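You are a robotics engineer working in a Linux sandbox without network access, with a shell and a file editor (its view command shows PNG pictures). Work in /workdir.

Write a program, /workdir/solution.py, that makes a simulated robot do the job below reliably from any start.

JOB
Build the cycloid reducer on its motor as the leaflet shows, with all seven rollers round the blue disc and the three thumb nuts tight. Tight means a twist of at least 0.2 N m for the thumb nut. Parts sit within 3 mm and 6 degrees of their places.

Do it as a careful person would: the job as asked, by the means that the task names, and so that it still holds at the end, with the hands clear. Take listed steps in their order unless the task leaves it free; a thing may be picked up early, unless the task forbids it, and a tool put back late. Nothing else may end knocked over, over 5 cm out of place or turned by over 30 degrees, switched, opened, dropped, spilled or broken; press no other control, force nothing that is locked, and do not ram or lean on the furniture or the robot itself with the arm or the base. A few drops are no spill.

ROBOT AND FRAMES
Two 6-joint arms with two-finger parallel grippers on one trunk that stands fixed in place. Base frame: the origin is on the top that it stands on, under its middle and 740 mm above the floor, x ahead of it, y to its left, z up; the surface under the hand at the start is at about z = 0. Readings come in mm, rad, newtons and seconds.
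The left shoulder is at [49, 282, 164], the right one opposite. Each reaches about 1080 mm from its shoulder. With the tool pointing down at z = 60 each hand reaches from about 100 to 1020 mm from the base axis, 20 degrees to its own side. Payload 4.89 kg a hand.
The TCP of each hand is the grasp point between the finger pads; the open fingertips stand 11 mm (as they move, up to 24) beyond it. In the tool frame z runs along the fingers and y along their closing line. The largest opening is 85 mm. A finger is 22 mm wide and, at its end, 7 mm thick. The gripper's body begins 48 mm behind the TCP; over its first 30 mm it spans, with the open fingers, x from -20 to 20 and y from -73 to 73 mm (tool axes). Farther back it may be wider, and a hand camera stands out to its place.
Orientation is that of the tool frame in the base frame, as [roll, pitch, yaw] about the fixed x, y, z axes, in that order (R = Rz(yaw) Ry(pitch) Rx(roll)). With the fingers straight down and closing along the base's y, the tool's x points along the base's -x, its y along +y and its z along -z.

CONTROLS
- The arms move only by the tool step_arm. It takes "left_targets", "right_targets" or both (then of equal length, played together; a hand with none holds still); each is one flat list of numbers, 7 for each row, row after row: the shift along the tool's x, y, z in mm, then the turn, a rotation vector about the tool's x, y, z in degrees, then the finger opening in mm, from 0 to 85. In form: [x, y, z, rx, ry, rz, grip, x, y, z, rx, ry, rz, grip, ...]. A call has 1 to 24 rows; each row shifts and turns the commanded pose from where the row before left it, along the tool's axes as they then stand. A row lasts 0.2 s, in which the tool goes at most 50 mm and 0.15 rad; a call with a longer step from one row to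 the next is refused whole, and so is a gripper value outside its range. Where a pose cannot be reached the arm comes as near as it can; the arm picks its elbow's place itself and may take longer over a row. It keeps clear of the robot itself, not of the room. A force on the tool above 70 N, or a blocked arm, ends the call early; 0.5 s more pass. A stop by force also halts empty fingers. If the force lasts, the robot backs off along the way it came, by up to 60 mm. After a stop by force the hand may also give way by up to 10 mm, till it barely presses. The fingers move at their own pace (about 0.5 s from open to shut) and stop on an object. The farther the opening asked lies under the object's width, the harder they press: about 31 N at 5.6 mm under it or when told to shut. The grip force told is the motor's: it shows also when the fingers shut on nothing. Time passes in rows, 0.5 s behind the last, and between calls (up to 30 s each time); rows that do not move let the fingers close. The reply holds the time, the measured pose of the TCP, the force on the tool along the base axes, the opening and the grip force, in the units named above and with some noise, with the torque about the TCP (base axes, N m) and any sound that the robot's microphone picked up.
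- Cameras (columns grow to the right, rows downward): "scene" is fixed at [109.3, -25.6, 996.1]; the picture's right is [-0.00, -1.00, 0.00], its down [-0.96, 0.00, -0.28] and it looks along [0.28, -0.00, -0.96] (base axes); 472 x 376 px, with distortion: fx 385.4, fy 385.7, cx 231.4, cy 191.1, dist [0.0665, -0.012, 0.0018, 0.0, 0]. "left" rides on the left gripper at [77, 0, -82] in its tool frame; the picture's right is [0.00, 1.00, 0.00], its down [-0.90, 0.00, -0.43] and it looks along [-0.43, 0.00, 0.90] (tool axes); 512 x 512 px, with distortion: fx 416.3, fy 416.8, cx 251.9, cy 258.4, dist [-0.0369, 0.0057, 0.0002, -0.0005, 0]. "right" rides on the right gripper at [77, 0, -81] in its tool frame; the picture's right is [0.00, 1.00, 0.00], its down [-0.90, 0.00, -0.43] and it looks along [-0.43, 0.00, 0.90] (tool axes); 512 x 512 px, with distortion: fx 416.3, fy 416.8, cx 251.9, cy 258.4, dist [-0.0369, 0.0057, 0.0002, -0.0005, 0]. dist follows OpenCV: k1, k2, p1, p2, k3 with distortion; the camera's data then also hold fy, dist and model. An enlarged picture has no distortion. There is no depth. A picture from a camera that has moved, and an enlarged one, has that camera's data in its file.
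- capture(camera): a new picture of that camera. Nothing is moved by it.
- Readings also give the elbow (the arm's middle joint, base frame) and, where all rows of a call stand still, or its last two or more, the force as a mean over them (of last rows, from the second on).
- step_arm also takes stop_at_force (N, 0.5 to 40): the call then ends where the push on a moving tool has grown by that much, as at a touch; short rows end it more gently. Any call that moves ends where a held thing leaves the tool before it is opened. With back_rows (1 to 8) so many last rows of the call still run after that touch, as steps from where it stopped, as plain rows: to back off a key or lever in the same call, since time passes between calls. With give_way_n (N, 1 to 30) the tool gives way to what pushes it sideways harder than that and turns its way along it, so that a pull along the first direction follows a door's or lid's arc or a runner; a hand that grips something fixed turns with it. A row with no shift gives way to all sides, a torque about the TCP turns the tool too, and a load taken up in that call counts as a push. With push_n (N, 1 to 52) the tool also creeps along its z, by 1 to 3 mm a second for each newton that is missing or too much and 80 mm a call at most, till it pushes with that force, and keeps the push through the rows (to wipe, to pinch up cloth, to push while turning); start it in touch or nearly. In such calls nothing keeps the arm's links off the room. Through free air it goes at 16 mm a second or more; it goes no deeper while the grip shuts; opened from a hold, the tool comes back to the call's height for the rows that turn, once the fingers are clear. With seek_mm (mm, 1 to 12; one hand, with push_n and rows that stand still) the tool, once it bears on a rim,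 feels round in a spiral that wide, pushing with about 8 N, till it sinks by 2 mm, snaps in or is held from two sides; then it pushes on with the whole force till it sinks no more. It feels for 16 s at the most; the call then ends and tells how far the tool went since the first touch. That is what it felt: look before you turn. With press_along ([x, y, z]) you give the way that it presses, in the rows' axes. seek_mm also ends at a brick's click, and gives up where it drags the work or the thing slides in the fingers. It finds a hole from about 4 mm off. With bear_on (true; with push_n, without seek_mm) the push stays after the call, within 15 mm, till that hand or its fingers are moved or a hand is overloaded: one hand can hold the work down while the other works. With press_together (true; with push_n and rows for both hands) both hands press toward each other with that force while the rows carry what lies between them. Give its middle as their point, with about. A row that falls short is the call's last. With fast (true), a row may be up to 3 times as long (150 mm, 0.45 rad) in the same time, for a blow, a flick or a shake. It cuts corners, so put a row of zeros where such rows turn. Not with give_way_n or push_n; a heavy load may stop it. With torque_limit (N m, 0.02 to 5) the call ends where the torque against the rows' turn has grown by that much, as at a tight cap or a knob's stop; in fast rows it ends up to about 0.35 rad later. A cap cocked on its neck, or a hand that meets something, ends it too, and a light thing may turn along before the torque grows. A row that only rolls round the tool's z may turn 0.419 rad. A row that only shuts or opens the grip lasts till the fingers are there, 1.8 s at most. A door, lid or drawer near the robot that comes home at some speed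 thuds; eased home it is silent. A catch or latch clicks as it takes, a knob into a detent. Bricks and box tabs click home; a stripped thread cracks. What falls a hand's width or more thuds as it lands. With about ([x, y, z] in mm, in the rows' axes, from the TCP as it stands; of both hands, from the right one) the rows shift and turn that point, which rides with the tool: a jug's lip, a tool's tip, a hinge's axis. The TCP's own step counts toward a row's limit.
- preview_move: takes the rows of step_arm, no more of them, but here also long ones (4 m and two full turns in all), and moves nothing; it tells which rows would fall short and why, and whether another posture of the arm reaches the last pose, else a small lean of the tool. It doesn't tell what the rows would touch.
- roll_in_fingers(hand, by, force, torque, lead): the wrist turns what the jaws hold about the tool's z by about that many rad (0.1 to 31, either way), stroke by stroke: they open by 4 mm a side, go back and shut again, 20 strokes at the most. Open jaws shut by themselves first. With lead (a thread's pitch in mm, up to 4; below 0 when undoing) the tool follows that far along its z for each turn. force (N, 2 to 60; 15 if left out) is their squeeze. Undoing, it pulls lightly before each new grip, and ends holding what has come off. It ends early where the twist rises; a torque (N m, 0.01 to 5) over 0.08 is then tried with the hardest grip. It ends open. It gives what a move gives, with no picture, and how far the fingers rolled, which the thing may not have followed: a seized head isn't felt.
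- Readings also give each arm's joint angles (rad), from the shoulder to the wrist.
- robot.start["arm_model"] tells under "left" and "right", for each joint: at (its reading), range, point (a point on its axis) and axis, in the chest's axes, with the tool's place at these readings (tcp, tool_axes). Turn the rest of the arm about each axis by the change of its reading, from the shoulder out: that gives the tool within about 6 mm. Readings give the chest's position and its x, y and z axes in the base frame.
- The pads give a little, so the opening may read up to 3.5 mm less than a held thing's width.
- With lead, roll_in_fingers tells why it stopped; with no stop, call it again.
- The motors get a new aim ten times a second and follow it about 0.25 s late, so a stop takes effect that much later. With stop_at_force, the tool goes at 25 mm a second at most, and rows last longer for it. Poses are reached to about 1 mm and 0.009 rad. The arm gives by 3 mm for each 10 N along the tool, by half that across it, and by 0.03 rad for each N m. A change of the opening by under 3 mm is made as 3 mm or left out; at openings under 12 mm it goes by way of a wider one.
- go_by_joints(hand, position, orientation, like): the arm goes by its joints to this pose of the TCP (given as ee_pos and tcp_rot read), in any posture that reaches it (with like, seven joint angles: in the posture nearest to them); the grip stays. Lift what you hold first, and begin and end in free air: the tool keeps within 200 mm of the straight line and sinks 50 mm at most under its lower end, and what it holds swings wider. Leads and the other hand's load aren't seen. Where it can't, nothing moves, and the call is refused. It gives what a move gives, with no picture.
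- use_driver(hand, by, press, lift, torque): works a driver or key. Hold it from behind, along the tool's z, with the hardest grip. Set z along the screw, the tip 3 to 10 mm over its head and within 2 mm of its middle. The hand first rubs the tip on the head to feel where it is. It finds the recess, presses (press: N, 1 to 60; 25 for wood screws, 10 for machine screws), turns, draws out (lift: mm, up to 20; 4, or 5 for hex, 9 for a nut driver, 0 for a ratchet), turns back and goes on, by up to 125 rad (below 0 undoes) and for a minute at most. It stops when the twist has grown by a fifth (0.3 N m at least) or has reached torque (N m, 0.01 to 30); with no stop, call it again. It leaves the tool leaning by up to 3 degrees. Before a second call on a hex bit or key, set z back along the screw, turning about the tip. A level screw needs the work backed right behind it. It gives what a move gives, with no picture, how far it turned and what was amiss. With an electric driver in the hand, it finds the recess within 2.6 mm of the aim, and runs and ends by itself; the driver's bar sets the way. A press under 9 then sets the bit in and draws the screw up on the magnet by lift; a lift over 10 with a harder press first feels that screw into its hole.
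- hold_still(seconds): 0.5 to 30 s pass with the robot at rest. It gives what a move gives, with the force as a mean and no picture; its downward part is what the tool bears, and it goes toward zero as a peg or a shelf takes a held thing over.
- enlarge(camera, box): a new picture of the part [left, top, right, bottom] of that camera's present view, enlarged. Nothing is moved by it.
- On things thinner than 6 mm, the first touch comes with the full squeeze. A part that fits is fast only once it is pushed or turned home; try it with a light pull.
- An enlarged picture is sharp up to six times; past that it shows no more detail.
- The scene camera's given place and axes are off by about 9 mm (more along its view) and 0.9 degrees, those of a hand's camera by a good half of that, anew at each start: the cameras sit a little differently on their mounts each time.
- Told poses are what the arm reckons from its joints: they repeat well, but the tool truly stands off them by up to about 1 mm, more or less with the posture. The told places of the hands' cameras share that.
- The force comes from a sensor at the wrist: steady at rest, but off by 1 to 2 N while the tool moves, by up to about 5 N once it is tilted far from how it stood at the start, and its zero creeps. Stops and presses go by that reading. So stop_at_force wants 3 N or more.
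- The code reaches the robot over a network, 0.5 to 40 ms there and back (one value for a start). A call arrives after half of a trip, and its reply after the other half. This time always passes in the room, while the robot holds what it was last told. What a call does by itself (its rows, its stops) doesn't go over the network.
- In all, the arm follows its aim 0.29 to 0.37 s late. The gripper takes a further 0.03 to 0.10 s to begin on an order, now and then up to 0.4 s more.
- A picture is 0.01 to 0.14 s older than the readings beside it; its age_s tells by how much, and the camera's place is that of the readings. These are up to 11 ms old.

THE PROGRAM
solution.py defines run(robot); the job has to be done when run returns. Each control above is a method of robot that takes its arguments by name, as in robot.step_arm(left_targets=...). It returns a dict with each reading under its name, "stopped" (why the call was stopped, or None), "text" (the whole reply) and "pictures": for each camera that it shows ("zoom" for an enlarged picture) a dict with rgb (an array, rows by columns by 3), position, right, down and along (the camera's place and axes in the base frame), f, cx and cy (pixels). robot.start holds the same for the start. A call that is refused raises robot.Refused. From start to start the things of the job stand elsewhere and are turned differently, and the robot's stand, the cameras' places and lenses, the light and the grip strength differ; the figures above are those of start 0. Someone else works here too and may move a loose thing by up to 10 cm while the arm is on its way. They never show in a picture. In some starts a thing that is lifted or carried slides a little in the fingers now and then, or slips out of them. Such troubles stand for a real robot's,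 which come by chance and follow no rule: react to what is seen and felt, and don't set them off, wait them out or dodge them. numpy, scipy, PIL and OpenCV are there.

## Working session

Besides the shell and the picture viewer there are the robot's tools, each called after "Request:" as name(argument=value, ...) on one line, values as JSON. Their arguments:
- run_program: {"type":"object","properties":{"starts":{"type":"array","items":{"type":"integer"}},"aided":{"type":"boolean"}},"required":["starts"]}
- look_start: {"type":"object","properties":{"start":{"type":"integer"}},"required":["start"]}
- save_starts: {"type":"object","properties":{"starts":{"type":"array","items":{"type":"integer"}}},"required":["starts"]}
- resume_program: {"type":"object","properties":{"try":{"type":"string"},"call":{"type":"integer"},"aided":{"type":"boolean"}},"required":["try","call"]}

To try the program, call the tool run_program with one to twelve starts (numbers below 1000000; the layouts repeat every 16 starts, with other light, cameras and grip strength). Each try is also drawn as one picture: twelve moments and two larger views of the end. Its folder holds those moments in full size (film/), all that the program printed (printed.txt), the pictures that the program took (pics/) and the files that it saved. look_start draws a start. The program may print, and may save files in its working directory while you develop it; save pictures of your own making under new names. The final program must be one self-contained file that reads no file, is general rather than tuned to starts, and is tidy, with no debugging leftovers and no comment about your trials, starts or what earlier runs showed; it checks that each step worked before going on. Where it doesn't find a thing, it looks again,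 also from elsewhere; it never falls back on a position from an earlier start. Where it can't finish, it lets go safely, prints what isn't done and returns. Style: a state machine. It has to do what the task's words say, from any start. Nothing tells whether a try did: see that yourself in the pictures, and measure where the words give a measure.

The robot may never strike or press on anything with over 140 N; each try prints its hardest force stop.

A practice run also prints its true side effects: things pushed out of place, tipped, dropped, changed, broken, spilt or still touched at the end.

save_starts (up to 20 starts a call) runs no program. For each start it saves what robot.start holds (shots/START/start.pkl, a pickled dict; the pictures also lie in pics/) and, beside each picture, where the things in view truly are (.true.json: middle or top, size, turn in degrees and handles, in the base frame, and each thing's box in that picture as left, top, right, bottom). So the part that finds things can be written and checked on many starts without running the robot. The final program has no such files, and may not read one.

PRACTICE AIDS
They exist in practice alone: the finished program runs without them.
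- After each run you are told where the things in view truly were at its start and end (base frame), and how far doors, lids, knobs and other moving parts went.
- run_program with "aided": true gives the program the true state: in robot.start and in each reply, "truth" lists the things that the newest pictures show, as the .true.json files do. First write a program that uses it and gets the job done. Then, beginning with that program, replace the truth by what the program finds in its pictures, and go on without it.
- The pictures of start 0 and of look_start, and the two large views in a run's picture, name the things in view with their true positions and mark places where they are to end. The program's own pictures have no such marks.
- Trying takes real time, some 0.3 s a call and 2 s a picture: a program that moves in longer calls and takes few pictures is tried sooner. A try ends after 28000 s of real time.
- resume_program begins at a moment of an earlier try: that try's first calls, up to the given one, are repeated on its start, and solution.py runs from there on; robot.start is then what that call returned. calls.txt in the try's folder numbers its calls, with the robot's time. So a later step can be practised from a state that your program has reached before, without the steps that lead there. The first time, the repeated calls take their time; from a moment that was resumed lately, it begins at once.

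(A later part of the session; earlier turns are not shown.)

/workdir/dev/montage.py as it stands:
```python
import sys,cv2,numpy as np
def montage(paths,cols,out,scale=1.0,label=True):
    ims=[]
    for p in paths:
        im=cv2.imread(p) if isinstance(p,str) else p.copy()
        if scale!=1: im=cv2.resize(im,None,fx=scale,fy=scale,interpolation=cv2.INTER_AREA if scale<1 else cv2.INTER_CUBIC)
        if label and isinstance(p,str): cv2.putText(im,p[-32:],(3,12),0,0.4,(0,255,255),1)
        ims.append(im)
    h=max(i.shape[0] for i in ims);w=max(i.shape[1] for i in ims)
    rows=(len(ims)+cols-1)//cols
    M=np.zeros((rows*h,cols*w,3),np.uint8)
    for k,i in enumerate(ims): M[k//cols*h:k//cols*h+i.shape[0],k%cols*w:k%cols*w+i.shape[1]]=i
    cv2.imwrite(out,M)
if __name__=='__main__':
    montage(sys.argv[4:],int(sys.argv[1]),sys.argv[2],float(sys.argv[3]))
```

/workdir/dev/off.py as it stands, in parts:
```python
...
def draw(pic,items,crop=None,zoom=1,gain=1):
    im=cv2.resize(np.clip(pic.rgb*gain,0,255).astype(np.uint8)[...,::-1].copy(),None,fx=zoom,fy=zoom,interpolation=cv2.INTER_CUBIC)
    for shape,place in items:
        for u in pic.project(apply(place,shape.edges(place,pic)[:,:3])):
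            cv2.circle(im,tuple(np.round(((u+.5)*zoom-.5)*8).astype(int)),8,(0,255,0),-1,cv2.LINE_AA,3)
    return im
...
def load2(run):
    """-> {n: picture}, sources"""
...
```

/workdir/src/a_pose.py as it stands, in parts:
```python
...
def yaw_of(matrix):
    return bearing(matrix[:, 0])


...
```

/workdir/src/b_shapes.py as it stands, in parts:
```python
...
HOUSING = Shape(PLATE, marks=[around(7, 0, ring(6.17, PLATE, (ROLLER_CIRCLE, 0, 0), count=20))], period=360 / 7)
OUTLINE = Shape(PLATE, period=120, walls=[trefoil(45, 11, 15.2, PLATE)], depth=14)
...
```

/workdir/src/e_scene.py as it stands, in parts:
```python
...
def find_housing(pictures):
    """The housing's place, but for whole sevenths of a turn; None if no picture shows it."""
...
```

```bash
cd /workdir && cat src/d_hand.py src/e_scene.py src/f_room.py
```

```text
# ---------------------------------------------------------------- cameras and hands

class Camera:
    """A camera; its pose is the measured one of what carries it, times its mount."""

    measured, width = np.eye(4), None

    def __init__(self, robot, name):
        self.robot, self.name, self.lens = robot, name, robot.start["pictures"][name]
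        self.size = np.array(self.lens["rgb"].shape[1::-1])
        axes = Rotation.from_matrix(np.column_stack([self.lens[axis] for axis in ("right", "down", "along")]))
        self.mount = inverse(self.measured) @ pose(self.lens["position"], axes.as_matrix())

    def enlarge(self, middle, share):
        """A picture of that share of the view's width and height round a pixel."""
        half = self.size * np.clip(share, 1 / 6, 1) / 2
        middle = np.clip(middle, half, self.size - half)
        box = [int(round(edge)) for edge in (*(middle - half), *(middle + half))]
        return Picture(self.robot.enlarge(camera=self.name, box=box)["pictures"]["zoom"], self)

    def look(self, point, radius):
        """A picture of what lies within the radius of the point."""
        local, focal = apply(inverse(self.measured @ self.mount), point), self.lens["f"]
        return self.enlarge(focal * local[:2] / local[2] + (self.lens["cx"], self.lens["cy"]),
                            2.1 * focal * radius * np.linalg.norm(local) / local[2] ** 2 / self.size.min())

    def look_around(self):
        """The whole view, then its four quarters."""
        return [self.enlarge(self.size / 2, 1)] + [self.enlarge(self.size * (u, v), 0.56)
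                                                   for v in (0, 1) for u in (0, 1)]


class Hand(Camera):
    """One arm with its gripper and camera."""

    WRIST_OFFSET, WRIST_LENGTH, ROLL_RANGE = 133.5, 242.0, 172.0

    def __init__(self, robot, name):
        self.reading = robot.start
        super().__init__(robot, name)
        self.side = 1 if name == "left" else -1
        self.base = np.array(robot.start["arm_model"][name]["point"][0][:2])
        self.aim, self.opening, self.parked = self.measured, 85.0, False
        self.housing = None     # the housing's place as this arm reckons it

    @property
    def measured(self):
        rotation = Rotation.from_euler("xyz", self.reading[self.name + "_tcp_rot"]).as_matrix()
        return pose(self.reading[self.name + "_ee_pos"], rotation)

    @property
    def width(self):
        return self.reading[self.name + "_grip_width"]

    def wrist(self, tool):
        """The way from the arm's base to its wrist, seen from above, when the tool is at this pose."""
        return apply(tool, (0, 0, -self.WRIST_LENGTH))[:2] - self.base

    def heading(self, tool):
        """The direction of the arm's plane."""
        way = self.wrist(tool)
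        return bearing(way) + self.side * np.degrees(np.arcsin(min(1, self.WRIST_OFFSET / np.hypot(*way))))

    def roll(self, tool):
        """The last joint's share of the tool's yaw."""
        return wrap(bearing(tool[:, 1]) - 90 - self.heading(tool))

    def path(self, poses, step, swing):
        """Close poses from the commanded one through the given ones, turning as the wrist's range allows."""
        path = [self.aim]
        for goal in poses:
            start = path[-1]
            spin = self.roll(goal) - self.roll(start) + wrap(self.heading(goal) - self.heading(start))
            tilt = rotvec(inverse(start) @ turn(z=-spin) @ goal)
            way = goal[:3, 3] - start[:3, 3]
            count = int(np.ceil(max(1, np.linalg.norm(way) / step, (abs(spin) + np.linalg.norm(tilt)) / swing)))
            path += [pose(start[:3, 3] + way * part, (turn(z=spin * part) @ start @ turn(*tilt * part))[:3, :3])
                     for part in np.arange(1, count + 1) / count]
        return path

    def targets(self, path):
        changes = [inverse(here) @ there for here, there in zip(path, path[1:])]
        return {self.name + "_targets": [float(value) for change in changes
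                                         for value in (*change[:3, 3], *rotvec(change), self.opening)]}

    def can_go(self, *poses):
        if any(abs(self.roll(goal)) > self.ROLL_RANGE for goal in poses):
            return False
        try:
            return "fall short" not in self.robot.preview_move(**self.targets(self.path(poses, 1000, 90)))["text"]
        except self.robot.Refused:
            return False

    def is_at(self, tool):
        error = inverse(tool) @ self.measured
        return np.linalg.norm(error[:3, 3]) < 2.5 and np.linalg.norm(rotvec(error)) < 2

    def note(self, reply, aim=None):
        """Takes in a reply; the commanded pose is kept only where the tool has followed it."""
        self.reading = reply
        if aim is not None and self.is_at(aim):
            error = inverse(aim) @ self.measured
            self.aim = aim @ nudge(0.15 * np.concatenate([error[:3, 3], rotvec(error)]))
        else:
            self.aim = self.measured

    def play(self, poses, **options):
        """One call through close poses, with a rest at the last; tells whether it ran to its end."""
        reply = self.robot.step_arm(**self.targets(self.path([*poses, poses[-1]], 49, 8.5)), **options)
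        whole = not reply["stopped"] and "out of reach" not in reply["text"]
        self.note(reply, poses[-1] if whole else None)
        return whole

    def go(self, *poses, step=40.0, **options):
        """Moves through the poses; tells whether the tool got to the last one."""
        path = self.path(poses, step, 8)[1:]
        if not all(self.play(path[first:first + 21], **options) for first in range(0, len(path), 21)):
            return False
        return self.is_at(path[-1]) or self.play(path[-1:], **options) and self.is_at(path[-1])

    def grip(self, opening):
        self.opening = float(np.clip(opening, 0, 85))
        self.play([self.aim] * 2)

    def seek(self, width):
        """Presses down and feels round for the hole."""
        self.note(self.robot.step_arm(**self.targets([self.aim] * 3), push_n=10, seek_mm=width))

    def view_pose(self, point, distance, yaw, lean=CAMERA_LEAN):
        """The tool's pose from which the camera sees the point, leaning that much from straight down."""
        tool = upright(*point, yaw) @ turn(y=CAMERA_LEAN - lean) @ DOWN
        return tool @ shift(*-apply(self.mount, (0, 0, distance)))


# ---------------------------------------------------------------- reading the table

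def find_housing(pictures):
    """The housing's place, but for whole sevenths of a turn; None if no picture shows it."""
    best = None, 0.8
    for picture in pictures:
        depth = ndimage.distance_transform_edt(ndimage.binary_fill_holes(is_orange(picture.rgb)))
        middle = picture.point_at(np.unravel_index(depth.argmax(), depth.shape)[::-1], PLATE)
        if 28 < depth.max() * picture.scale(middle) < 60:
            guesses = [guess for z in (0, -16, 16) for guess in all_yaws(HOUSING, shift(middle[0], middle[1], z))]
            best = max(best, locate(picture, HOUSING, guesses, 30, (5, 5, 10, 0.5, 0.5, 5)), key=lambda hit: hit[1])
    return best[0]


def calibrate(hand, sights):
    """Sets how the camera sits on the hand, and the housing's place, from (picture, place) pairs of the housing."""
    traces = [Trace(picture, HOUSING, place, 0.5) for picture, place in sights]
    mount, rough = hand.mount, upright(*sights[0][1][:2, 3], 0, yaw_of(sights[0][1]))

    def misfit(values):
        hand.mount = mount @ nudge(values)
        hand.housing = rough @ upright(values[6], values[7], 0, values[8])
        return np.concatenate([trace.misfit(hand.housing) for trace in traces])

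    values = np.zeros(9)
    for slack in (1000, 3):
        values = settle(misfit, np.concatenate([trace.weight for trace in traces]),
                        (8, 8, 15, 1, 1, 1, 30, 30, 5), values, slack)
    return np.median(np.abs(misfit(values)))


def with_posts(housing, picture):
    """The housing turned by the sevenths that bring its three arms to where they are."""
    return max((housing @ turn(z=360 * k / 7) for k in range(7)),
               key=lambda place: Trace(picture, OUTLINE, place, 1).support(place))


LEAFLET_HALF, LEAFLET_DEPTH, LEAFLET_HEIGHT, LEAFLET_SLOPE = 210.0, 193.0, 265.0, np.tan(np.radians(60))


def find_leaflet(pictures):
    """The middle of the leaflet's lower edge, with x pointing to its back; None if it does not show."""
    def lightest(places, edges):
        places, inward = np.array(places), np.cross((0, 0, 2.5), edges[:, 3:])
        sides = [np.einsum("kij,nj->kni", places[:, :3, :3], edges[:, :3] + way) + places[:, None, :3, 3]
                 for way in (inward, -inward)]
        steps = 0
        for picture in pictures:
            inside, outside = (np.log(np.abs(picture.sample(picture.project(side))[..., 0]) + 12) for side in sides)
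            steps += np.mean(np.tanh(8 * (inside - outside)) * picture.shows(sides[0]), axis=1)
        return places[np.argmax(steps)], np.max(steps)

    front, score = lightest([upright(x, 0, 0, yaw) for x in range(380, 700, 2) for yaw in np.arange(-20, 20.1, 0.5)],
                            line((0, 250, 3), (0, -250, 3), 50))
    back = 120 / LEAFLET_SLOPE
    sides = np.vstack([line((back, LEAFLET_HALF, 120), (0, LEAFLET_HALF, 3), 20),
                       line((0, -LEAFLET_HALF, 3), (back, -LEAFLET_HALF, 120), 20)])
    return lightest([front @ shift(y=y) for y in range(-350, 351)], sides)[0] if score > 0.5 else None


def looks_right(picture, kind, place):
    top, beside = (picture.colour(apply(place, ring(radius, kind.shape.level)[:, :3]))
                   for radius in (kind.swatch, kind.radius + 4))
    return kind.looks(top, beside)


@dataclass(eq=False)
class Sighting:
    score: float
    place: np.ndarray
    picture: Picture


def sightings(pictures, kinds):
    """For each kind, where the pictures may show one standing."""
    found = {kind: [] for kind in kinds}
    for picture in pictures:
        middle = picture.point_at(picture.size / 2, 0)
        scale = picture.scale(middle)
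        search = Search(picture, shift(*middle), 0.55 * scale * picture.size.max(), scale)
        for kind in kinds:
            if kind.radius / 90 < scale < kind.radius / 6:
                found[kind] += [Sighting(score, place, picture)
                                for score, place in search.matches(shift(*middle), kind.shape.hint, 0.4)
                                if looks_right(picture, kind, place)]
    return found


def agreeing(sights):
    """Groups the sightings by place; groups that show well from several viewpoints come first."""
    groups = []
    for sight in sorted(sights, key=lambda sight: -sight.score):
        near = [group for group in groups if apart(group[0].place[:3, 3], sight.place[:3, 3]) < 6]
        if near:
            near[0].append(sight)
        else:
            groups.append([sight])

    def merit(group):
        best = {sight.picture.tool.tobytes(): sight.score for sight in reversed(group)}
        return sum((score - 0.3) ** 2 for score in best.values())

    return sorted(groups, key=merit, reverse=True)


def find_parts(pictures, wanted, is_vacant):
    """Standing parts that the pictures show at vacant places; wanted tells how many of each kind."""
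    parts = []
    for kind, sights in sightings(pictures, [kind for kind in LARGEST_FIRST if wanted.get(kind)]).items():
        groups = [group for group in agreeing(sights) if is_vacant(kind, group[0].place[:3, 3])]
        for group in groups[:20 + 3 * kind.count]:
            spot = np.mean([sight.place[:3, 3] for sight in group], axis=0)
            if (sum(part.kind is kind for part in parts) == wanted[kind]
                    or any(apart(spot, part.place[:3, 3]) < part.kind.radius + kind.radius - 3 for part in parts)):
                continue
            for sight in group[:3]:
                place, support = locate(sight.picture, kind.shape, all_yaws(kind.shape, sight.place), 3)
                if support > 0.58:
                    parts.append(Part(kind, upright(*spot, yaw_of(place))))
                    break
    return parts


def bare_spots(pictures):
    """Spots within easy reach where the pictures show nothing but the table."""
    spots = np.array([(x, y, 0) for x in range(210, 511, 25) for y in range(-325, 326, 25)])
    patches = spots[:, None] + np.vstack([ring(radius, 0, count=radius)[:, :3] for radius in range(4, 41, 4)])
    votes = 0
    for picture in pictures:
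        colours = picture.sample(picture.project(patches))
        unlike = np.abs(np.log((np.abs(colours) + 12) / (np.median(colours, axis=1, keepdims=True) + 12)))
        table = np.median(colours, axis=(0, 1))
        plain = (np.quantile(unlike.max(2), 0.99, axis=1) < 0.2) & picture.shows(patches).all(1)
        votes += plain & (np.abs(np.log((colours.mean(1) + 12) / (table + 12))).max(1) < 0.3)
    return spots[votes >= 2]


# ---------------------------------------------------------------- room for the gripper

def block(x, y, z, spacing):
    """Points through a box, given by its spans."""
    axes = [np.linspace(low, high, int((high - low) / spacing) + 2) for low, high in (x, y, z)]
    return np.stack(np.meshgrid(*axes), -1).reshape(-1, 3)


def gripper(opening):
    """Points that fill the fingers, the body, the camera and the wrist, in the tool's frame."""
    tip, half = fingertip(opening), opening / 2
    side = np.vstack([block((-11, 11), (half, half + 7.5), (tip - 20, tip), 4),
                      block((-11, 11), (half, half + 13), (tip - 38, tip - 20), 7),
                      block((-20, 20), (half, half + 32), (-48, tip - 38), 10),
                      block((-20, 20), (5, 73), (-100, -48), 14)])
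    wrist = np.vstack([ring(radius, z, count=16)[:, :3]
                       for radius, heights in ((42, range(-190, -77, 22)), (68, range(-300, -189, 22)))
                       for z in heights])
    return np.vstack([side, side * (1, -1, 1), block((40, 105), (-28, 28), (-130, -68), 16), wrist])


def columns(part):
    """A part as upright cylinders: rows of x, y, radius and top."""
    if part.kind is COVER:
        local = [(0, 0, 43, 6), (0, 0, 23, 16)] + [(*polar(reach, angle)[:2], 14, 6)
                                                   for reach in (46, 59) for angle in (90, 210, 330)]
    elif part.kind is FLANGE:
        local = [(0, 0, 25, 15), (0, 0, 12.1, 40)]
    else:
        local = [(0, 0, part.kind.radius, part.kind.height)]
    return placed(part.place, local)


def placed(place, local):
    return [(*apply(place, (x, y, 0))[:2], radius, place[2, 3] + top) for x, y, radius, top in local]


HOUSING_COLUMNS = ([(0, 0, 45, PLATE), (0, 0, 3, 76), (0, 0, 55, 6)]
                   + [(*polar(50, angle)[:2], 28, 6) for angle in (45, 135, 225, 315)]
                   + [(*polar(POST_CIRCLE, angle)[:2], radius, top) for angle in (90, 210, 330)
                      for radius, top in ((14, PLATE), (8, POST_TOP), (3, STUD_TOP))])


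class Room:
    """What stands on the table, as far as it is known."""

    def __init__(self, housing, leaflet, parts):
        self.leaflet = leaflet
        self.columns = np.array(placed(housing, HOUSING_COLUMNS) + [row for part in parts for row in columns(part)])

    def gap(self, points, most=15.0):
        """How near the points come to anything. What they only pass over counts as far."""
        low = points[points[:, 2] < self.columns[:, 3].max() + 1]
        gaps = [most if points[:, 2].min() > 0.7 else 0]
        if len(low):
            aside = np.linalg.norm(low[:, None, :2] - self.columns[:, :2], axis=2) - self.columns[:, 2]
            gaps.append(np.where(low[:, 2:] > self.columns[:, 3] + 0.7, most, aside).min())
        if self.leaflet is not None:
            x, y, z = apply(inverse(self.leaflet), points).T
            gaps.append(np.max([np.abs(y) - LEAFLET_HALF, (z / LEAFLET_SLOPE - x) * 0.87, z - LEAFLET_HEIGHT,
                                x - LEAFLET_DEPTH], axis=0).min() - 6)
        return min(gaps)

    def gap_along(self, tools, points):
        return min(self.gap(apply(tool, points)) for tool in tools)
```

```bash
cd /workdir && cat src/g_job.py
```

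```text
# ---------------------------------------------------------------- the leaflet's steps

@dataclass(eq=False)
class Step:
    kind: Kind
    offset: np.ndarray      # the seat in the housing's frame
    entry: float            # how far over the seat the part first meets something
    period: float           # the seat's symmetry
    drop: float = 0         # how far over the seat the fingers leave the part
    done: bool = False


def leaflet_steps(crank):
    """The steps for a motor shaft that stands at that angle."""
    eccentric = turn(z=crank) @ shift(ECCENTRIC, 0, PLATE)
    return ([Step(CAM, eccentric, 18, 360),
             Step(CAM_BEARING, eccentric, 12, 15),
             Step(DISC, eccentric @ turn(z=-crank * 7 / 6), 12, 60)]
            + [Step(ROLLER, shift(*polar(ROLLER_CIRCLE, 360 * k / 7, 48)), 20, 15) for k in (3, 4, 2, 5, 1, 6, 0)]
            + [Step(FLANGE, upright(0, 0, 60, -crank / 6), 8, 60),
               Step(COVER, shift(z=POST_TOP), 22, 120),
               Step(OUTPUT_BEARING, shift(z=84), 16, 15, drop=6)]
            + [Step(NUT, shift(*polar(POST_CIRCLE, angle, 84)), 8.5, 15, drop=6.5) for angle in (90, 210, 330)])


# ---------------------------------------------------------------- the job

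PARK_HEIGHT, OVER_LEAFLET, OVER_HOUSING, OVER_PARTS = 430.0, 285.0, 112.0, 50.0
PLAY, PATIENCE, TWIST, LEAST_TWIST = 10.0, 10, 0.3, 0.235


def raised(tool, height):
    return shift(z=height) @ tool


def lean_of(place):
    return np.degrees(np.arccos(min(1, abs(place[2, 2]))))


def grasp_pose(part, yaw, tilt):
    """The tool's pose that holds a standing part, tilted about the fingers' closing line."""
    kind, aside = part.kind, 7 * np.sign(tilt)
    height = max(kind.hold, 2 + (11 - abs(aside)) * abs(np.sin(np.radians(tilt))))
    return (part.place @ upright(0, 0, height, yaw) @ turn(y=tilt) @ shift(x=-aside)
            @ DOWN @ shift(z=-fingertip(kind.width - 2)))


class Job:
    """A state machine: each state is a method that returns the next one."""

    def __init__(self, robot):
        self.robot, self.scene = robot, Camera(robot, "scene")
        self.hands = [Hand(robot, "right"), Hand(robot, "left")]
        self.hand, self.leaflet = self.hands[0], None
        self.steps, self.troubles, self.surveyed = leaflet_steps(0), 0, False
        self.loose, self.phantoms, self.bare, self.failed_grasps = [], [], [], []
        self.part = self.grasp = self.held = self.goal = self.last_seen = None

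    def run(self):
        state = self.survey
        while state:
            try:
                state = state()
            except (Trouble, self.robot.Refused) as trouble:
                print(f"{state.__name__}: {trouble}")
                self.troubles += 1
                state = self.recover if self.troubles < PATIENCE + 4 else None
        left = [step.kind.name for step in self.steps if not step.done]
        print("Not fitted: " + ", ".join(left) if left else "The reducer is built.")

    # ------------------------------------------------------------ what is known

    @property
    def step(self):
        return next((step for step in self.steps if not step.done), None)

    def seat(self, step):
        return self.hand.housing @ step.offset

    def room(self):
        built = [Part(step.kind, self.seat(step)) for step in self.steps if step.done]
        return Room(self.hand.housing, self.leaflet, self.loose + built)

    def missing(self):
        """How many parts of each kind are neither fitted nor found."""
        return {kind: sum(step.kind is kind and not step.done for step in self.steps)
                - sum(part.kind is kind for part in self.loose) for kind in LARGEST_FIRST}

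    def is_vacant(self, kind, spot):
        """Whether a part of that kind may lie there, for all that is known."""
        if self.leaflet is not None:
            x, y, _ = apply(inverse(self.leaflet), spot)
            if x > -3 and abs(y) < LEAFLET_HALF + 3:
                return False
        return (-60 < spot[0] < 750 and abs(spot[1]) < 650
                and np.abs(apply(inverse(self.hand.housing), spot)[:2]).max() > 55
                and all(apart(spot, part.place[:3, 3]) > part.kind.radius + kind.radius - 3 for part in self.loose)
                and sum(part.kind is kind and apart(spot, part.place[:3, 3]) < 6 for part in self.phantoms) < 2)

    # ------------------------------------------------------------ moving

    def follow(self, way, step=40.0):
        if not way or not self.hand.go(*way, step=step):
            raise Trouble(way and self.hand.reading["stopped"] or "the arm does not get there")

    def parking_way(self):
        side = self.hand.side
        return [upright(x, side * y, PARK_HEIGHT, side * yaw) @ DOWN
                for x, y, yaw in ((400, 250, 0), (430, 560, 0), (280, 800, 60), (60, 820, 80))]

    def park(self):
        hand, way = self.hand, self.parking_way()
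        if not hand.parked:
            if hand.aim[2, 3] < OVER_LEAFLET + 30:
                self.follow(self.way_to(way[0]))
            self.follow(way)
            hand.parked = True

    def use(self, hand):
        """Brings this hand to the table, with the other one parked."""
        if hand is not self.hand:
            self.park()
            self.hand = hand
        if hand.parked:
            hand.parked = False
            self.follow(self.parking_way()[::-1])

    def way_to(self, goal, then=()):
        """A clear way to the goal from which the arm can go on as told. A held part stays as low as it can."""
        hand, room, points = self.hand, self.room(), gripper(self.hand.opening)
        lowest, span = OVER_HOUSING, 0
        if self.held is not None:
            lowest, span = OVER_PARTS, max(self.part.kind.shape.extent, 40) + 100
            points = np.vstack([points, apply(self.held, ring(self.part.kind.radius, 0)[:, :3])])
        middle = upright(330, hand.side * 60, hand.aim[2, 3], hand.side * -50) @ DOWN
        for stops, floor in (([goal], lowest), ([middle, goal], OVER_HOUSING), ([goal], OVER_LEAFLET)):
            path = hand.path(stops, 20, 8)
            hang = max(-(points @ tool[2, :3]).min() for tool in path)
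            floors = [max(floor, OVER_HOUSING * (apart(tool[:3, 3], hand.housing[:3, 3]) < span)) for tool in path]
            way = [raised(tool, max(0, floors[k] + hang - tool[2, 3])) for k, tool in enumerate(path)
                   if k % 8 == 0 or k == len(path) - 1 or len(set(floors[max(k - 1, 0):k + 2])) > 1] + [goal]
            if room.gap_along(hand.path(way, 25, 15)[2:], points) > 1 and hand.can_go(*way, *then):
                return way
        return None

    # ------------------------------------------------------------ looking

    def sight(self, kind, guesses, radius, spread=STANDING):
        """Looks closely at a part from where the hand is."""
        picture = self.hand.look(apply(guesses[0], (0, 0, kind.shape.level)), kind.shape.extent + radius + 4)
        return locate(picture, kind.shape, guesses, radius, spread)

    def views(self, point, distance, leans):
        """Takes the open hand to one view of the point after another."""
        hand = self.hand
        hand.opening, yaw = 85.0, bearing(hand.aim[:, 1]) - 90
        for lean in leans:
            for aside in (0, 90, -90, 180):
                way = self.way_to(hand.view_pose(point, distance, yaw + aside, lean))
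                if way and hand.go(*way):
                    yield

    def overview(self):
        """Pictures of the working hand's side of the table, from high above."""
        hand, pictures = self.hand, []
        hand.opening = 85.0
        for x, y, yaw, lean in ((400, 330, 0, 0), (130, 130, -100, 10), (400, 40, 0, 0)):
            hand.go(hand.view_pose((x, hand.side * y, 0), 480, hand.side * yaw, lean))
            pictures += hand.look_around()
        return pictures

    def outlooks(self, spot):
        """Pictures from one place after another: round the spot if there is one, then of the whole table."""
        if spot is not None:
            self.use(self.hand)
            for _ in islice(self.views((*spot[:2], 0), 340, (10, 35)), 2):
                yield self.hand.look_around()
        self.park()
        yield [self.scene.look((x, y, 0), 110) for x in (60, 260, 460) for y in range(-480, 481, 240)]
        for hand in self.hands:
            self.use(hand)
            yield self.overview()

    def sight_housing(self, rough):
        """Calibrates the working hand's camera on the housing; gives the angle of the motor's shaft."""
        if rough is None:
            raise Trouble("the housing is not to be seen")
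        hand, top, sights = self.hand, np.array([*rough[:2, 3], PLATE]), []
        for yaw, distance, aside in ((0, 290, 80), (0, 290, -80), (-100, 190, 0), (100, 190, 0), (0, 190, 0)):
            hand.go(hand.view_pose(top, distance, yaw) @ shift(y=aside))
            picture = hand.look(top, 85)
            guesses = [upright(*top[:2], z, yaw_of(rough)) for z in range(-28, 29, 4)]
            place, support = locate(picture, HOUSING, guesses, 40, (10, 10, 15, 1, 1, 3))
            if support > 0.8:
                sights.append((picture, place))
        if len(sights) < 4 or calibrate(hand, sights) > 1.5:
            raise Trouble("the views of the housing do not agree")
        hand.housing = with_posts(hand.housing, sights[-1][0])
        picture = hand.look(apply(hand.housing, (0, 0, SHAFT.level)), 8)
        place, support = locate(picture, SHAFT, all_yaws(SHAFT, hand.housing), 1.5, (0.3, 0.3, 0.3, 0.01, 0.01, 15))
        return yaw_of(inverse(hand.housing) @ place) if support > 0.7 else 0.0

    def track_housing(self):
        """Measures the housing's place anew, and leaves the open hand over it."""
        hand, cover = self.hand, next(step for step in self.steps if step.kind is COVER)
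        shape, offset = (COVER.shape, cover.offset) if cover.done else (OUTLINE, np.eye(4))
        for distance, radius, yaws in ((190, 6, [0]), (340, 130, range(-60, 60)), (190, 6, [0])):
            guess, top = hand.housing @ offset, apply(hand.housing, (0, 0, PLATE + 10))
            for _ in islice(self.views(top, distance, [CAMERA_LEAN]), 2):
                place, support = locate(hand.look(top, 80 + radius), shape, [guess @ turn(z=z) for z in yaws], radius)
                if support > 0.45:
                    for each in self.hands:
                        each.housing = place @ inverse(guess) @ each.housing
                    if radius < 10:
                        return
                    break
        raise Trouble("the housing is not to be seen")

    # ------------------------------------------------------------ planning

    def seat_poses(self, step, held):
        """The tool's poses that put the held part on its seat, the best first."""
        hand, room, points, rated = self.hand, self.room(), gripper(step.kind.width + 6), []
        for yaw in np.arange(0, 360, step.period):
            tool = self.seat(step) @ turn(z=yaw) @ inverse(held)
            gap = room.gap_along([raised(tool, step.drop)], points)
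            if gap > 1.5 and abs(hand.roll(tool)) < hand.ROLL_RANGE - 10:
                rated.append((abs(hand.roll(tool)) / 30 - min(gap, 6), tool))
        return [tool for _, tool in sorted(rated, key=lambda entry: entry[0])]

    def grasps(self, part):
        """Hands and poses that hold the part with room to spare, the best first."""
        room, kind, points, rated = self.room(), part.kind, gripper(part.kind.width + PLAY), []
        for tilt in (0, 15, -15, 30, -30, 45, -45):
            for yaw in np.arange(0, 360, max(kind.sides, 30 if tilt else 15)):
                tool = grasp_pose(part, yaw + (90 if kind is DISC else 0), tilt)
                gap = room.gap_along([tool], points)
                failures = sum(apart(tool[:3, 3], other[:3, 3]) < 15 and np.abs(rotvec(inverse(tool) @ other)).max() < 20
                               for other in self.failed_grasps)
                rated += [(abs(hand.roll(tool)) / 30 + (8 + abs(tilt) / 10) * (tilt != 0) - 0.7 * min(gap, 10)
                           + 8 * failures + self.awkwardness(hand, tool) / 30, hand, tool)
                          for hand in self.hands if gap > 1 and abs(hand.roll(tool)) < hand.ROLL_RANGE - 10]
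        return [entry[1:] for entry in sorted(rated, key=lambda entry: entry[0])]

    def hover(self, grasp):
        return raised(grasp, self.part.kind.height - self.part.kind.hold + 25)

    def awkwardness(self, hand, tool):
        reach = np.hypot(*hand.wrist(tool))
        return 10 * max(0, 260 - reach) + 2 * max(0, reach - 650) + (hand is not self.hand) * 100

    # ------------------------------------------------------------ states

    def survey(self):
        """Finds the housing, the leaflet and the parts, and calibrates the cameras."""
        for self.hand in self.hands:
            self.follow([raised(self.hand.aim, PARK_HEIGHT - self.hand.aim[2, 3])])
        for self.hand in self.hands[::-1]:
            self.park()
        whole, pictures = self.scene.enlarge(self.scene.size / 2, 1), []
        close = self.scene.look(whole.point_at(np.unravel_index(
            ndimage.distance_transform_edt(ndimage.binary_fill_holes(is_orange(whole.rgb))).argmax(), whole.size[::-1])[::-1], PLATE), 90)
        seen = find_housing([close])
        for hand in self.hands:
            self.use(hand)
            own = self.overview()
            crank = self.sight_housing(find_housing(own[::5] + [close]))
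            pictures += own
        if seen is not None:
            error = self.hand.housing @ inverse(with_posts(seen, close))
            self.scene.mount = error @ self.scene.mount
        self.steps, self.surveyed = leaflet_steps(crank), True
        self.leaflet, self.bare = find_leaflet(pictures[::5]), bare_spots(pictures[::5])
        self.loose = find_parts(pictures, self.missing(), self.is_vacant)
        return self.choose

    def choose(self):
        """Picks the part, the hand and the grasp for the next step."""
        step = self.step
        if not step or self.troubles >= PATIENCE:
            return self.finish
        parts = [part for part in self.loose if part.kind is step.kind]
        if not parts or self.last_seen is not None:
            return self.search
        part = self.part = min(parts, key=lambda part: self.awkwardness(self.hand, part.place @ DOWN))
        self.loose.remove(part)
        for hand, self.grasp in self.grasps(part)[:40]:
            self.use(hand)
            hand.opening = step.kind.width + PLAY
            if self.way_to(self.hover(self.grasp), [self.grasp]) and (lean_of(self.grasp) > 1 or any(
                    hand.can_go(raised(goal, 60), goal)
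                    for goal in self.seat_poses(step, inverse(self.grasp) @ part.place)[:4])):
                return self.approach
        self.phantoms.append(part)
        raise Trouble(f"no hand reaches the {part.kind.name}")

    def search(self):
        """Looks for the step's part."""
        kind, spot, self.last_seen = self.step.kind, self.last_seen, None
        for pictures in self.outlooks(spot):
            found = find_parts(pictures, self.missing(), self.is_vacant)
            self.loose += found
            if any(part.kind is kind for part in found):
                return self.choose
        self.troubles += 3
        raise Trouble(f"the {kind.name} is not to be seen")

    def approach(self):
        """Goes over the part and measures its place."""
        part, shape = self.part, self.part.kind.shape
        self.follow(self.way_to(self.hover(self.grasp)))
        place, support = self.sight(part.kind, all_yaws(shape, part.place), 10)
        if support < 0.45:
            self.phantoms.append(part)
            self.failed_grasps.append(self.grasp)
            raise Trouble(f"the {part.kind.name} is not where it was")
        place = upright(*place[:3, 3], yaw_of(part.place) + (
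            wrap(yaw_of(place) - yaw_of(part.place), shape.period) if shape.period else 0))
        self.grasp, part.place = place @ inverse(part.place) @ self.grasp, place
        return self.pick

    def pick(self):
        """Grips the part and measures how it sits between the fingers."""
        hand, part, kind = self.hand, self.part, self.part.kind
        self.failed_grasps.append(self.grasp)
        self.follow([raised(self.grasp, kind.height - kind.hold + 6)])
        if not hand.go(self.grasp, step=5, stop_at_force=8):
            raise Trouble("something is in the fingers' way")
        hand.grip(kind.width - 8)
        place, support = self.sight(kind, [part.place], 4, (2, 2, 0.01, 0.1, 0.1, 3))
        if abs(hand.width - kind.width) > 3 or support < 0.45:
            raise Trouble(f"the fingers do not hold the {kind.name} well")
        self.failed_grasps.pop()
        self.held = inverse(hand.measured) @ place
        return self.carry if lean_of(self.grasp) < 1 else self.put_down

    def carry(self):
        """Brings the part over its seat."""
        step = self.step
        for goal in self.seat_poses(step, self.held):
            way = self.way_to(raised(goal, step.entry + 12), [raised(goal, step.drop)])
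            if way:
                self.goal = goal @ self.held
                self.follow(way, 25)
                return self.align
        raise Trouble("the hand does not reach the seat")

    def align(self):
        """Checks that the part still sits between the fingers as it did."""
        hand, kind = self.hand, self.step.kind
        guess, top = hand.measured @ self.held, (0, 0, kind.shape.level)
        place, support = self.sight(kind, [guess], 4, (2, 2, 0.01, 0.5, 0.5, 3))
        if support < 0.45 or np.linalg.norm(apply(place, top) - apply(guess, top)) > 0.8 or lean_of(place) > 3:
            raise Trouble(f"the {kind.name} has slid in the fingers")
        return self.insert

    def insert(self):
        """Lowers the part by feel."""
        hand, step = self.hand, self.step
        goal = self.goal @ inverse(self.held)

        def is_down():
            return hand.measured[2, 3] - goal[2, 3] < step.drop + 1.5

        self.follow([raised(goal, step.entry + 2)])
        for force in (5, 8, 12):
            hand.go(raised(goal, step.drop - 3), step=3, stop_at_force=force)
            if is_down() or not self.holds():
                break
        else:
            hand.seek(3)
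        if not is_down() or not self.holds():
            raise Trouble(f"the {step.kind.name} does not go in")
        return self.tighten if step.kind is NUT else self.release

    def tighten(self):
        """Runs the nut down its stud until the twist has risen."""
        hand, height = self.hand, self.step.drop
        goal, self.held = self.goal @ inverse(self.held), None
        for _ in range(7):
            hand.note(self.robot.roll_in_fingers(hand=hand.name, by=31, force=15, torque=TWIST, lead=1.0))
            hand.opening, stop = hand.width, hand.reading["stopped"] or ""
            reached = re.search(r"at about ([\d.]+) N m", stop)
            if "rose to the torque" in stop or reached and float(reached[1]) > LEAST_TWIST:
                return self.release
            height = max(0, height - hand.reading["fingers rolled"] / (2 * np.pi))
            hand.go(raised(goal, height))
        raise Trouble("the nut does not get tight")

    def release(self):
        hand = self.hand
        hand.grip(max(hand.opening, self.step.kind.width + 6))
        self.held, self.part.place = None, self.seat(self.step)
        self.follow([raised(hand.aim, 35)], 10)
        return self.check

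    def check(self):
        """Looks whether the part sits on its seat."""
        step, kind = self.step, self.step.kind
        if kind is not COVER:
            self.track_housing()
        seat = self.seat(step)
        for _ in islice(self.views(apply(self.hand.housing, (0, 0, PLATE + 10)), 190, [CAMERA_LEAN]), 3):
            guesses = [raised(seat, z) for z in np.arange(0, step.entry + 3, 3)]
            place, support = self.sight(kind, guesses, 3, (0.4, 0.4, 3, 0.5, 0.5, 10))
            error = inverse(seat) @ place
            if support > 0.45 and np.linalg.norm(error[:3, 3]) < 2.5 and (
                    step.period < 60 or abs(yaw_of(error)) < 5) and lean_of(error) < 4:
                if kind is COVER:
                    step.offset = step.offset @ upright(*error[:2, 3], 0, yaw_of(error))
                step.done, self.part, self.troubles = True, None, 0
                return self.choose
        raise Trouble(f"the {kind.name} does not sit on its seat")

    def holds(self, _=None):
        return self.held is not None and abs(self.hand.width - self.part.kind.width) < 3

    def put_down(self):
        """Stands the held part on a free spot, to be gripped anew."""
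        hand, kind, room = self.hand, self.part.kind, self.room()
        points = gripper(kind.width + PLAY)
        goals = [upright(*spot, yaw) @ inverse(self.held) for spot in self.bare for yaw in range(0, 360, 45)
                 if room.gap(spot + ring(max(kind.shape.extent, 15), 1)[:, :3], 50) > 20]
        goals.sort(key=lambda goal: apart(goal[:3, 3], hand.aim[:3, 3]) + abs(hand.roll(goal))
                   + self.awkwardness(hand, goal) + self.awkwardness(hand, goal @ self.held @ DOWN))
        for goal in goals[:60]:
            goal = raised(goal, max(0, 1.5 - apply(goal, points)[:, 2].min()))
            way = room.gap_along([goal], points) > 8 and self.way_to(raised(goal, 15), [goal])
            if way:
                self.follow(way, 25)
                hand.go(raised(goal, -4), step=3, stop_at_force=4)
                place = hand.measured @ self.held
                hand.grip(kind.width + PLAY)
                self.part = self.held = None
                self.loose.append(Part(kind, upright(*place[:2, 3], 0, yaw_of(place))))
                self.follow([raised(hand.aim, 45)], 10)
                return self.choose
        raise Trouble("there is no free spot within reach")

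    def recover(self):
        """Frees the hand after a trouble."""
        hand, part = self.hand, self.part
        if self.holds():
            return self.put_down
        if not self.surveyed:
            return self.survey if self.troubles < 3 else None
        if part:
            self.last_seen = (part.place if self.held is None else hand.measured)[:3, 3]
            self.part = self.held = None
            hand.grip(part.kind.width + PLAY)
            hand.go(raised(hand.aim, max(0, 140 - hand.aim[2, 3])), step=10)
        return self.choose

    def finish(self):
        self.park()


def run(robot):
    Job(robot).run()
```

```bash
cd /workdir && cat dev/debug.py dev/off.py dev/show.py dev/lg.sh dev/ins.sh dev/x_drop.py; cat dev/layouts.json | head -c 1500
```

```text
# ================= development only
import pickle, sys, time, traceback, inspect, os
np.set_printoptions(precision=2, suppress=True, linewidth=170)
_LOG = open('log.txt', 'w'); _PK = open('pics.pkl', 'wb'); _JOB = [None]; _N = [0]; _T0 = time.time(); _LASTPIC = [None]
def log(*a):
    print(*a, file=_LOG, flush=True)
def _rel(j):
    h = j.hand; s = j.step
    if s and j.held is not None and h.housing is not None:
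        r = inverse(j.seat(s)) @ h.measured @ j.held
        if np.abs(r[:3, 3]).max() < 45: return 'rel %s tilt %s yaw %.1f' % (r[:3, 3], r[:2, 2] * 57.3, wrap(yaw_of(r), s.period))
    return 'at %s' % h.measured[:3, 3].round()
class _Robot:
    def __init__(s, r): s._r = r; s.start = r.start; s.Refused = r.Refused
    def __getattr__(s, n):
        f = getattr(s._r, n)
        def g(**k):
            _N[0] += 1
            try: rep = f(**k)
            except Exception as e: log('   #%d REFUSED %s %s' % (_N[0], n, e)); raise
            s.reply = rep
            if n == 'preview_move':
                if 'fall short' in rep['text']: log('   #%d preview: %s' % (_N[0], rep['text'][:200].replace('\n', ' ').replace('hand would fall short', '').replace('the arm', '')))
            elif n not in ('enlarge', 'capture'):
                s._last = (_N[0], n, {a: b for a, b in k.items() if 'targets' not in a})
            return rep
        return g
_note = Hand.note
def _noted(self, reply, aim=None):
    _note(self, reply, aim); n, name, k = self.robot._last
    extra = ' | '.join(l for l in reply['text'].split('\n') if l.strip() and not re.match(r'(time|left_|right_|chest|truth|stops so far|(left|right) joints allow)', l))
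    extra = re.sub(r'; the commanded pose.*', '', extra).replace('the force on the tool changed by as much as was asked', 'touch')
    off = '' if aim is None or self.is_at(aim) else 'OFF%s%s' % ((inverse(aim) @ self.measured)[:3, 3].round(1), rotvec(inverse(aim) @ self.measured).round(1))
    log('   #%d t%.0f/%.0f %s %s %s w%.1f F%s %s %s %s' % (n, reply['time'], time.time() - _T0, self.name[0], name if name != 'step_arm' else '', ' '.join('%s=%s' % (a[:4], b) for a, b in k.items()), self.width, np.round(reply[self.name + '_wrist_force'], 1), _rel(_JOB[0]), off, extra[:300]))
Hand.note = _noted
_enl = Camera.enlarge
def _enlarge(self, middle, share):
    p = _enl(self, middle, share); j = _JOB[0]; p.n = _N[0]; p.state = j.state
    pickle.dump(('pic', dict(n=p.n, hand=self.name, jpg=cv2.imencode('.png', p.rgb.astype(np.uint8))[1], f=p.focal, c=p.middle, width=p.opening, tool=p.tool, tag=j.state,
                             step=j.steps.index(j.step) if j.step else 16, held=j.held, housing=j.hand.housing, truth=self.robot.reply.get('truth'))), _PK)
    return p
Camera.enlarge = _enlarge
_locate = locate
def locate(picture, shape, guesses, radius, spread=STANDING):
    pl, su = _locate(picture, shape, guesses, radius, spread)
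    if inspect.stack(0)[1].function not in ('find_parts', 'find_housing') and (picture.state != 'survey' or shape is SHAFT):
        r = inverse(guesses[0]) @ pl; name = next((k for k, v in globals().items() if v is shape or getattr(v, 'shape', 0) is shape), '?')
        pickle.dump(('fit', picture.n, name, pl, su), _PK)
        log('   pic %d %s: moved %s tilt %s yaw %.1f support %.2f' % (picture.n, name, apply(r, (0, 0, shape.level)) - (0, 0, shape.level), r[:2, 2] * 57.3, yaw_of(r), su))
    return pl, su
_fp = find_parts
def find_parts(pictures, wanted, is_vacant):
    out = _fp(pictures, wanted, is_vacant); log('   found', [(p.kind.name, *map(int, p.place[:3, 3].round())) for p in out]); return out
def _wrap(name):
    f = getattr(Job, name)
    def g(self):
        self.state = name; s = self.step
        log('%s %s' % (name.upper(), '%d %s' % (self.steps.index(s), s.kind.name) if s else ''))
        try: return f(self)
        except Trouble as t: log('  TROUBLE', t); print('#%d/%s' % (_N[0], s and self.steps.index(s)), end=' '); raise
        finally:
            if name == 'survey': pickle.dump(('mounts', {h.name: (h.mount, getattr(h, 'housing', None)) for h in self.hands + [self.scene]}), _PK)
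    g.__name__ = name; setattr(Job, name, g)
_names = [n for n in Job.__dict__ if not n.startswith('_')]
for _n in _names[_names.index('survey'):]:
    if inspect.isfunction(Job.__dict__[_n]) and len(inspect.signature(Job.__dict__[_n]).parameters) == 1: _wrap(_n)
def _main(j): j.run()
def run(robot):
    _JOB[0] = j = Job(_Robot(robot)); j.state = ''
    try: _main(j)
    except Exception: print(traceback.format_exc()[-600:]); log(traceback.format_exc())
    _PK.close()
import sys,pickle,glob,json,time
sys.path.insert(0,'/workdir/dev')
from montage import montage
for f in sorted(glob.glob('/workdir/src/*.py')): exec(compile(open(f).read(),f,'exec'))
np.set_printoptions(precision=2,suppress=True,linewidth=170)
class FakeHand:
    def __init__(s,name=''): s.name=name
LAY=json.load(open('/workdir/dev/layouts.json'))
def draw(pic,items,crop=None,zoom=1,gain=1):
    im=cv2.resize(np.clip(pic.rgb*gain,0,255).astype(np.uint8)[...,::-1].copy(),None,fx=zoom,fy=zoom,interpolation=cv2.INTER_CUBIC)
    for shape,place in items:
        for u in pic.project(apply(place,shape.edges(place,pic)[:,:3])):
            cv2.circle(im,tuple(np.round(((u+.5)*zoom-.5)*8).astype(int)),8,(0,255,0),-1,cv2.LINE_AA,3)
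    return im
def load(path):
    LOG,C=pickle.load(open(path,'rb')); H={n:FakeHand(n) for n in('left','right')}; P=[]
    for l in LOG:
        h=H[l['hand']]; h.width=l['width']; h.measured=l['tool']; p=Picture(l['data'],h); p.tag=l['tag']; p.log=l; P.append(p)
    for n in C: H[n].mount,H[n].housing=C[n]
    return P,H
def survey(S): return load(sorted(glob.glob('/workdir/runs/01[34]_start%d/survey.pkl'%S))[-1])
class _Old:
    pass
def load2(run):
    """-> {n: picture}, sources"""
    f=open(f'/workdir/runs/{run}/pics.pkl','rb'); H={n:FakeHand(n) for n in('left','right','scene')}; P={}
    while True:
        try: e=pickle.load(f)
        except Exception: break
        if e[0]=='pic':
            l=e[1]; h=H[l['hand']]; h.width=l['width']; h.measured=l['tool']
            p=Picture(dict(rgb=cv2.imdecode(l.pop('jpg'),1),f=l['f'],cx=l['c'][0],cy=l['c'][1]),h); p.tag=l['tag']; p.log=l; p.fits=[]; p.n=l['n']; P[l['n']]=p
        elif e[0]=='fit': P[e[1]].fits.append((getattr(globals().get(e[2]),'shape',globals().get(e[2])),e[3],e[4]))
        else:
            for n in e[1]: H[n].mount,H[n].housing=e[1][n]
    return P,H
def shown(p,items=None,**k):
    im=draw(p,[(s,pl) for s,pl,su in p.fits[-1:] if su>0] if items is None else items,**k)
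    cv2.putText(im,'%d %s %s'%(p.n,p.tag,' '.join('%.2f'%f[2] for f in p.fits)),(4,24),0,.8,(0,255,255),2); return im
# show.py RUN COLS SCALE n...   -> dev/m1.png
exec(open('/workdir/dev/off.py').read())
P,H=load2(sys.argv[1]); ns=[]
for a in sys.argv[4:]:
    if '-' in a: lo,hi=map(int,a.split('-')); ns+=[n for n in P if lo<=n<=hi]
    elif a.isdigit(): ns.append(int(a))
    else: ns+=[n for n in P if P[n].tag==a]
montage([shown(P[n]) for n in ns],int(sys.argv[2]),'/workdir/dev/m1.png',float(sys.argv[3]))
#!/bin/bash
# lg.sh RUNDIR [from-call] [to-call]
awk -v a=${2:-0} -v b=${3:-99999} '{ if (match($0,/#[0-9]+/)) n=substr($0,RSTART+1,RLENGTH-1)+0; if (n>=a && n<=b) print }' /workdir/runs/$1/log.txt | cut -c1-${W:-230}
#!/bin/bash
# insertion parts of a log
awk '/^[A-Z]/{st=$1; if(st=="INSERT"||st=="TIGHTEN")print; next} (st=="INSERT"||st=="TIGHTEN")||/pic/&&(st=="RELEASE"||st=="CHECK")' /workdir/runs/$1/log.txt | sed -e 's/stopped in row \([0-9]*\) ([a-z]* hand): the force on the tool/STOP/' -e "s/{'stop_at_force': /sf/" -e "s/the [a-z]* tool went since the first touch//" -e 's/  */ /g' | cut -c1-${W:-260}
def _main(j):
    j.survey(); j.park(); j.state='scene'
    pics=[j.scene.look((x, y, 0), 110) for x in (60, 260, 460) for y in range(-480, 481, 240)]
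    keep=j.loose; j.loose=[]; find_parts(pics,j.missing(),j.is_vacant); j.loose=keep
    if j.hands[0].housing[0,3]<280:
        h=j.hands[0]; j.use(h); h.opening=40; h.go(upright(350,-300,160,0)@DOWN)
        def test(spot,out):
            res=''
            for tilt in (0,10,20,30,45):
                p=Part(NUT,shift(*spot[:2],0)); g=grasp_pose(p,out,tilt)
                r=j.robot._r.preview_move(**h.targets(h.path([raised(g,130),g],1000,90)))['text']
                res+=' %d(%d):%s'%(tilt,np.hypot(*h.wrist(g)),'ok' if 'fall short' not in r else 'B' if 'body' in r else 'O' if 'other arm' in r else 'S')
            log('reach',np.round(spot[:2]),out,res)
        for b in (-20,20,50,80):
            for d in (110,130,160,190,220,250): test(h.base+polar(d,b)[:2],b)
        for s in ((2,102),(11,114),(66,-73),(26,-147),(70,0),(0,-80),(-30,-150),(100,0)):
            for out in (bearing(s),bearing(s)+60,bearing(s)-60): test(np.array(s),round(out))
        for d in (130,160,200,240): test(j.hands[1].base+polar(d,-30)[:2],-30)
    steps=list(j.steps)
    for k in (3,4,5,0,1,13,10,12,2):
        j.steps=[steps[k]]+[s for s in steps if s is not steps[k]]
        try:
            st=j.choose
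            while st.__name__ in ('choose','approach','pick'): st=st()
            h=j.hand; here=h.aim
            spot=min(j.bare,key=lambda s:abs(apart(s,here[:3,3])-90))
            h.go(raised(here,50)); g=shift(*(spot-[*here[:2,3],0]))@raised(here,50)
            path=h.path([g],22,8); rows=h.targets(path); key=list(rows)[0]
            for i in range(1,len(path)-1): rows[key][7*i+6]=j.part.kind.width+15
            h.note(j.robot.step_arm(**rows)); j.held=None; j.part=None; h.grip(85); j.state='drop'
            h.note(j.robot.hold_still(seconds=2))
            for _ in islice(j.views(spot,340,(10,35)),1): pics=h.look_around()
            log('spot',spot,[(t['name'],t['centre'],t['tilt']) for t in j.robot._r.capture(camera=h.name)['truth'] if apart(t['centre'],spot)<150])
            j.loose+=find_parts(pics,j.missing(),j.is_vacant)
            if k in(3,4,5):
                T=[t for t in j.robot._r.capture(camera=h.name)['truth'] if 'steel' in t['name'] and t['tilt']>45]
                for t in T[-2:]:
                    for yaw,lean in((0,25),(90,25),(0,70)):
                        way=j.way_to(h.view_pose(t['centre'],165,yaw,lean))
                        if way and h.go(*way): h.look(t['centre'],35)
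        except Trouble as t: log('T',t); j.recover()
    j.park(); j.state='scene'
    pics=[j.scene.look((x, y, 0), 110) for x in (60, 260, 460) for y in range(-480, 481, 240)]
{"0": [{"name": "reducer housing", "centre": [301.0, -78.0, 46.0], "size": [126.0, 131.0, 92.0], "yaw": 9.0, "tilt": 0, "foot_top_z": [0.0, 93.0]}, {"name": "eccentric cam", "centre": [92.0, -222.0, 6.0], "size": [15.0, 15.0, 12.0], "yaw": -167.0, "tilt": 0, "foot_top_z": [0.0, 12.0]}, {"name": "cam bearing", "centre": [555.0, -180.0, 6.0], "size": [24.0, 24.0, 12.0], "yaw": 137.0, "tilt": 0, "foot_top_z": [0.0, 12.0]}, {"name": "lobed disc", "centre": [403.0, -321.0, 5.0], "size": [53.0, 58.0, 10.0], "yaw": 45.0, "tilt": 0, "foot_top_z": [0.0, 10.0]}, {"name": "steel roller", "centre": [143.0, 79.0, 15.0], "size": [12.0, 12.0, 30.0], "yaw": 6.0, "tilt": 0, "foot_top_z": [0.0, 30.0]}, {"name": "steel roller", "centre": [438.0, 120.0, 15.0], "size": [12.0, 12.0, 30.0], "yaw": 156.0, "tilt": 0, "foot_top_z": [0.0, 30.0]}, {"name": "steel roller", "centre": [220.0, 309.0, 15.0], "size": [12.0, 12.0, 30.0], "yaw": 96.0, "tilt": 0, "foot_top_z": [0.0, 30.0]}, {"name": "steel roller", "centre": [262.0, 292.0, 15.0], "size": [12.0, 12.0, 30.0], "yaw": 43.0, "tilt": 0, "foot_top_z": [0.0, 30.0]}, {"name": "steel roller", "centre": [400.0, 89.0, 15.0], "size": [12.0, 12.0, 30.0], "yaw": 2.0, "tilt": 0, "foot_top_z": [0.0, 30.0]}, {"name": "steel roller", "centre": [434.0, 86.0, 15.0], "size": [12.0, 12.0, 30.0], "yaw": 95.0, "tilt": 0, "foot_top_z": [0.0, 30.0]}, {"name": "steel roller", "centre": [385.0, 49.0, 15.0], "size": [12.0, 12.0, 30.0], "yaw": -180.0, "tilt": 0, "foot_top_z":
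```

View /workdir/start0/pics/000_scene.png

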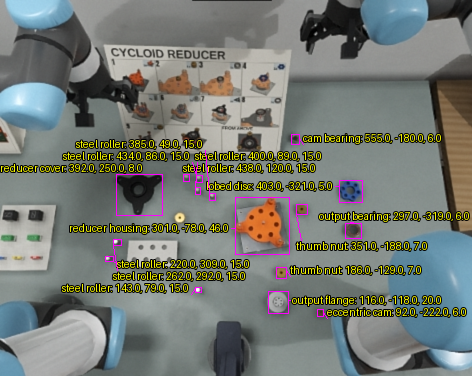

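```bash
cd /workdir && cat > dev/t.py <<'EOF'
exec(open('/workdir/dev/off.py').read())
ims=[]
for S in (1,5,7):
    P,H=load2('018_start%d'%S)
    sc=[p for p in P.values() if p.source.name=='scene']
    print(S,[ (p.n,p.tag,p.size) for p in sc[:3]])
    print(H['scene'].mount, H['right'].housing[:3,3],H['left'].housing[:3,3])
    close=sc[1]
    seen=find_housing([close]); print('seen',None if seen is None else (seen[:3,3],yaw_of(seen)), yaw_of(H['right'].housing))
    ims.append(draw(close,[(HOUSING,H['right'].housing),(OUTLINE,H['right'].housing)]))
montage(ims,3,'/workdir/dev/m1.png',1.0)
EOF
python3 dev/t.py
```

```text
1 [(7, 'survey', array([472, 376])), (8, 'survey', array([472, 376])), (81, 'scene', array([472, 376]))]
[[  -0.2    -0.94    0.29   44.71]
 [  -0.98    0.19   -0.06  -60.91]
 [   0.     -0.3    -0.96 1055.81]
 [   0.      0.      0.      1.  ]] [ 278.2  -108.12    0.  ] [ 277.62 -108.58    0.  ]
seen (array([ 277.56, -108.43,    0.07]), np.float64(10.33570214231725)) 164.55390078294303
5 [(7, 'survey', array([472, 376])), (8, 'survey', array([472, 376])), (81, 'scene', array([472, 376]))]
[[  -0.32   -0.93    0.16   66.9 ]
 [  -0.95    0.31   -0.05    4.2 ]
 [  -0.     -0.17   -0.99 1113.7 ]
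 [   0.      0.      0.      1.  ]] [281.55 -88.63   0.  ] [281.66 -88.27   0.  ]
seen None -87.06188887753443
7 [(7, 'survey', array([472, 376])), (8, 'survey', array([472, 376])), (81, 'scene', array([472, 376]))]
[[  -0.52   -0.82    0.24  -57.66]
 [  -0.85    0.5    -0.15  133.87]
 [   0.01   -0.29   -0.96 1388.17]
 [   0.      0.      0.      1.  ]] [295.71 -74.68   0.  ] [295.86 -74.32   0.  ]
seen (array([295.45, -73.88,   1.3 ]), np.float64(9.807965126836597)) -93.01923096094964
```

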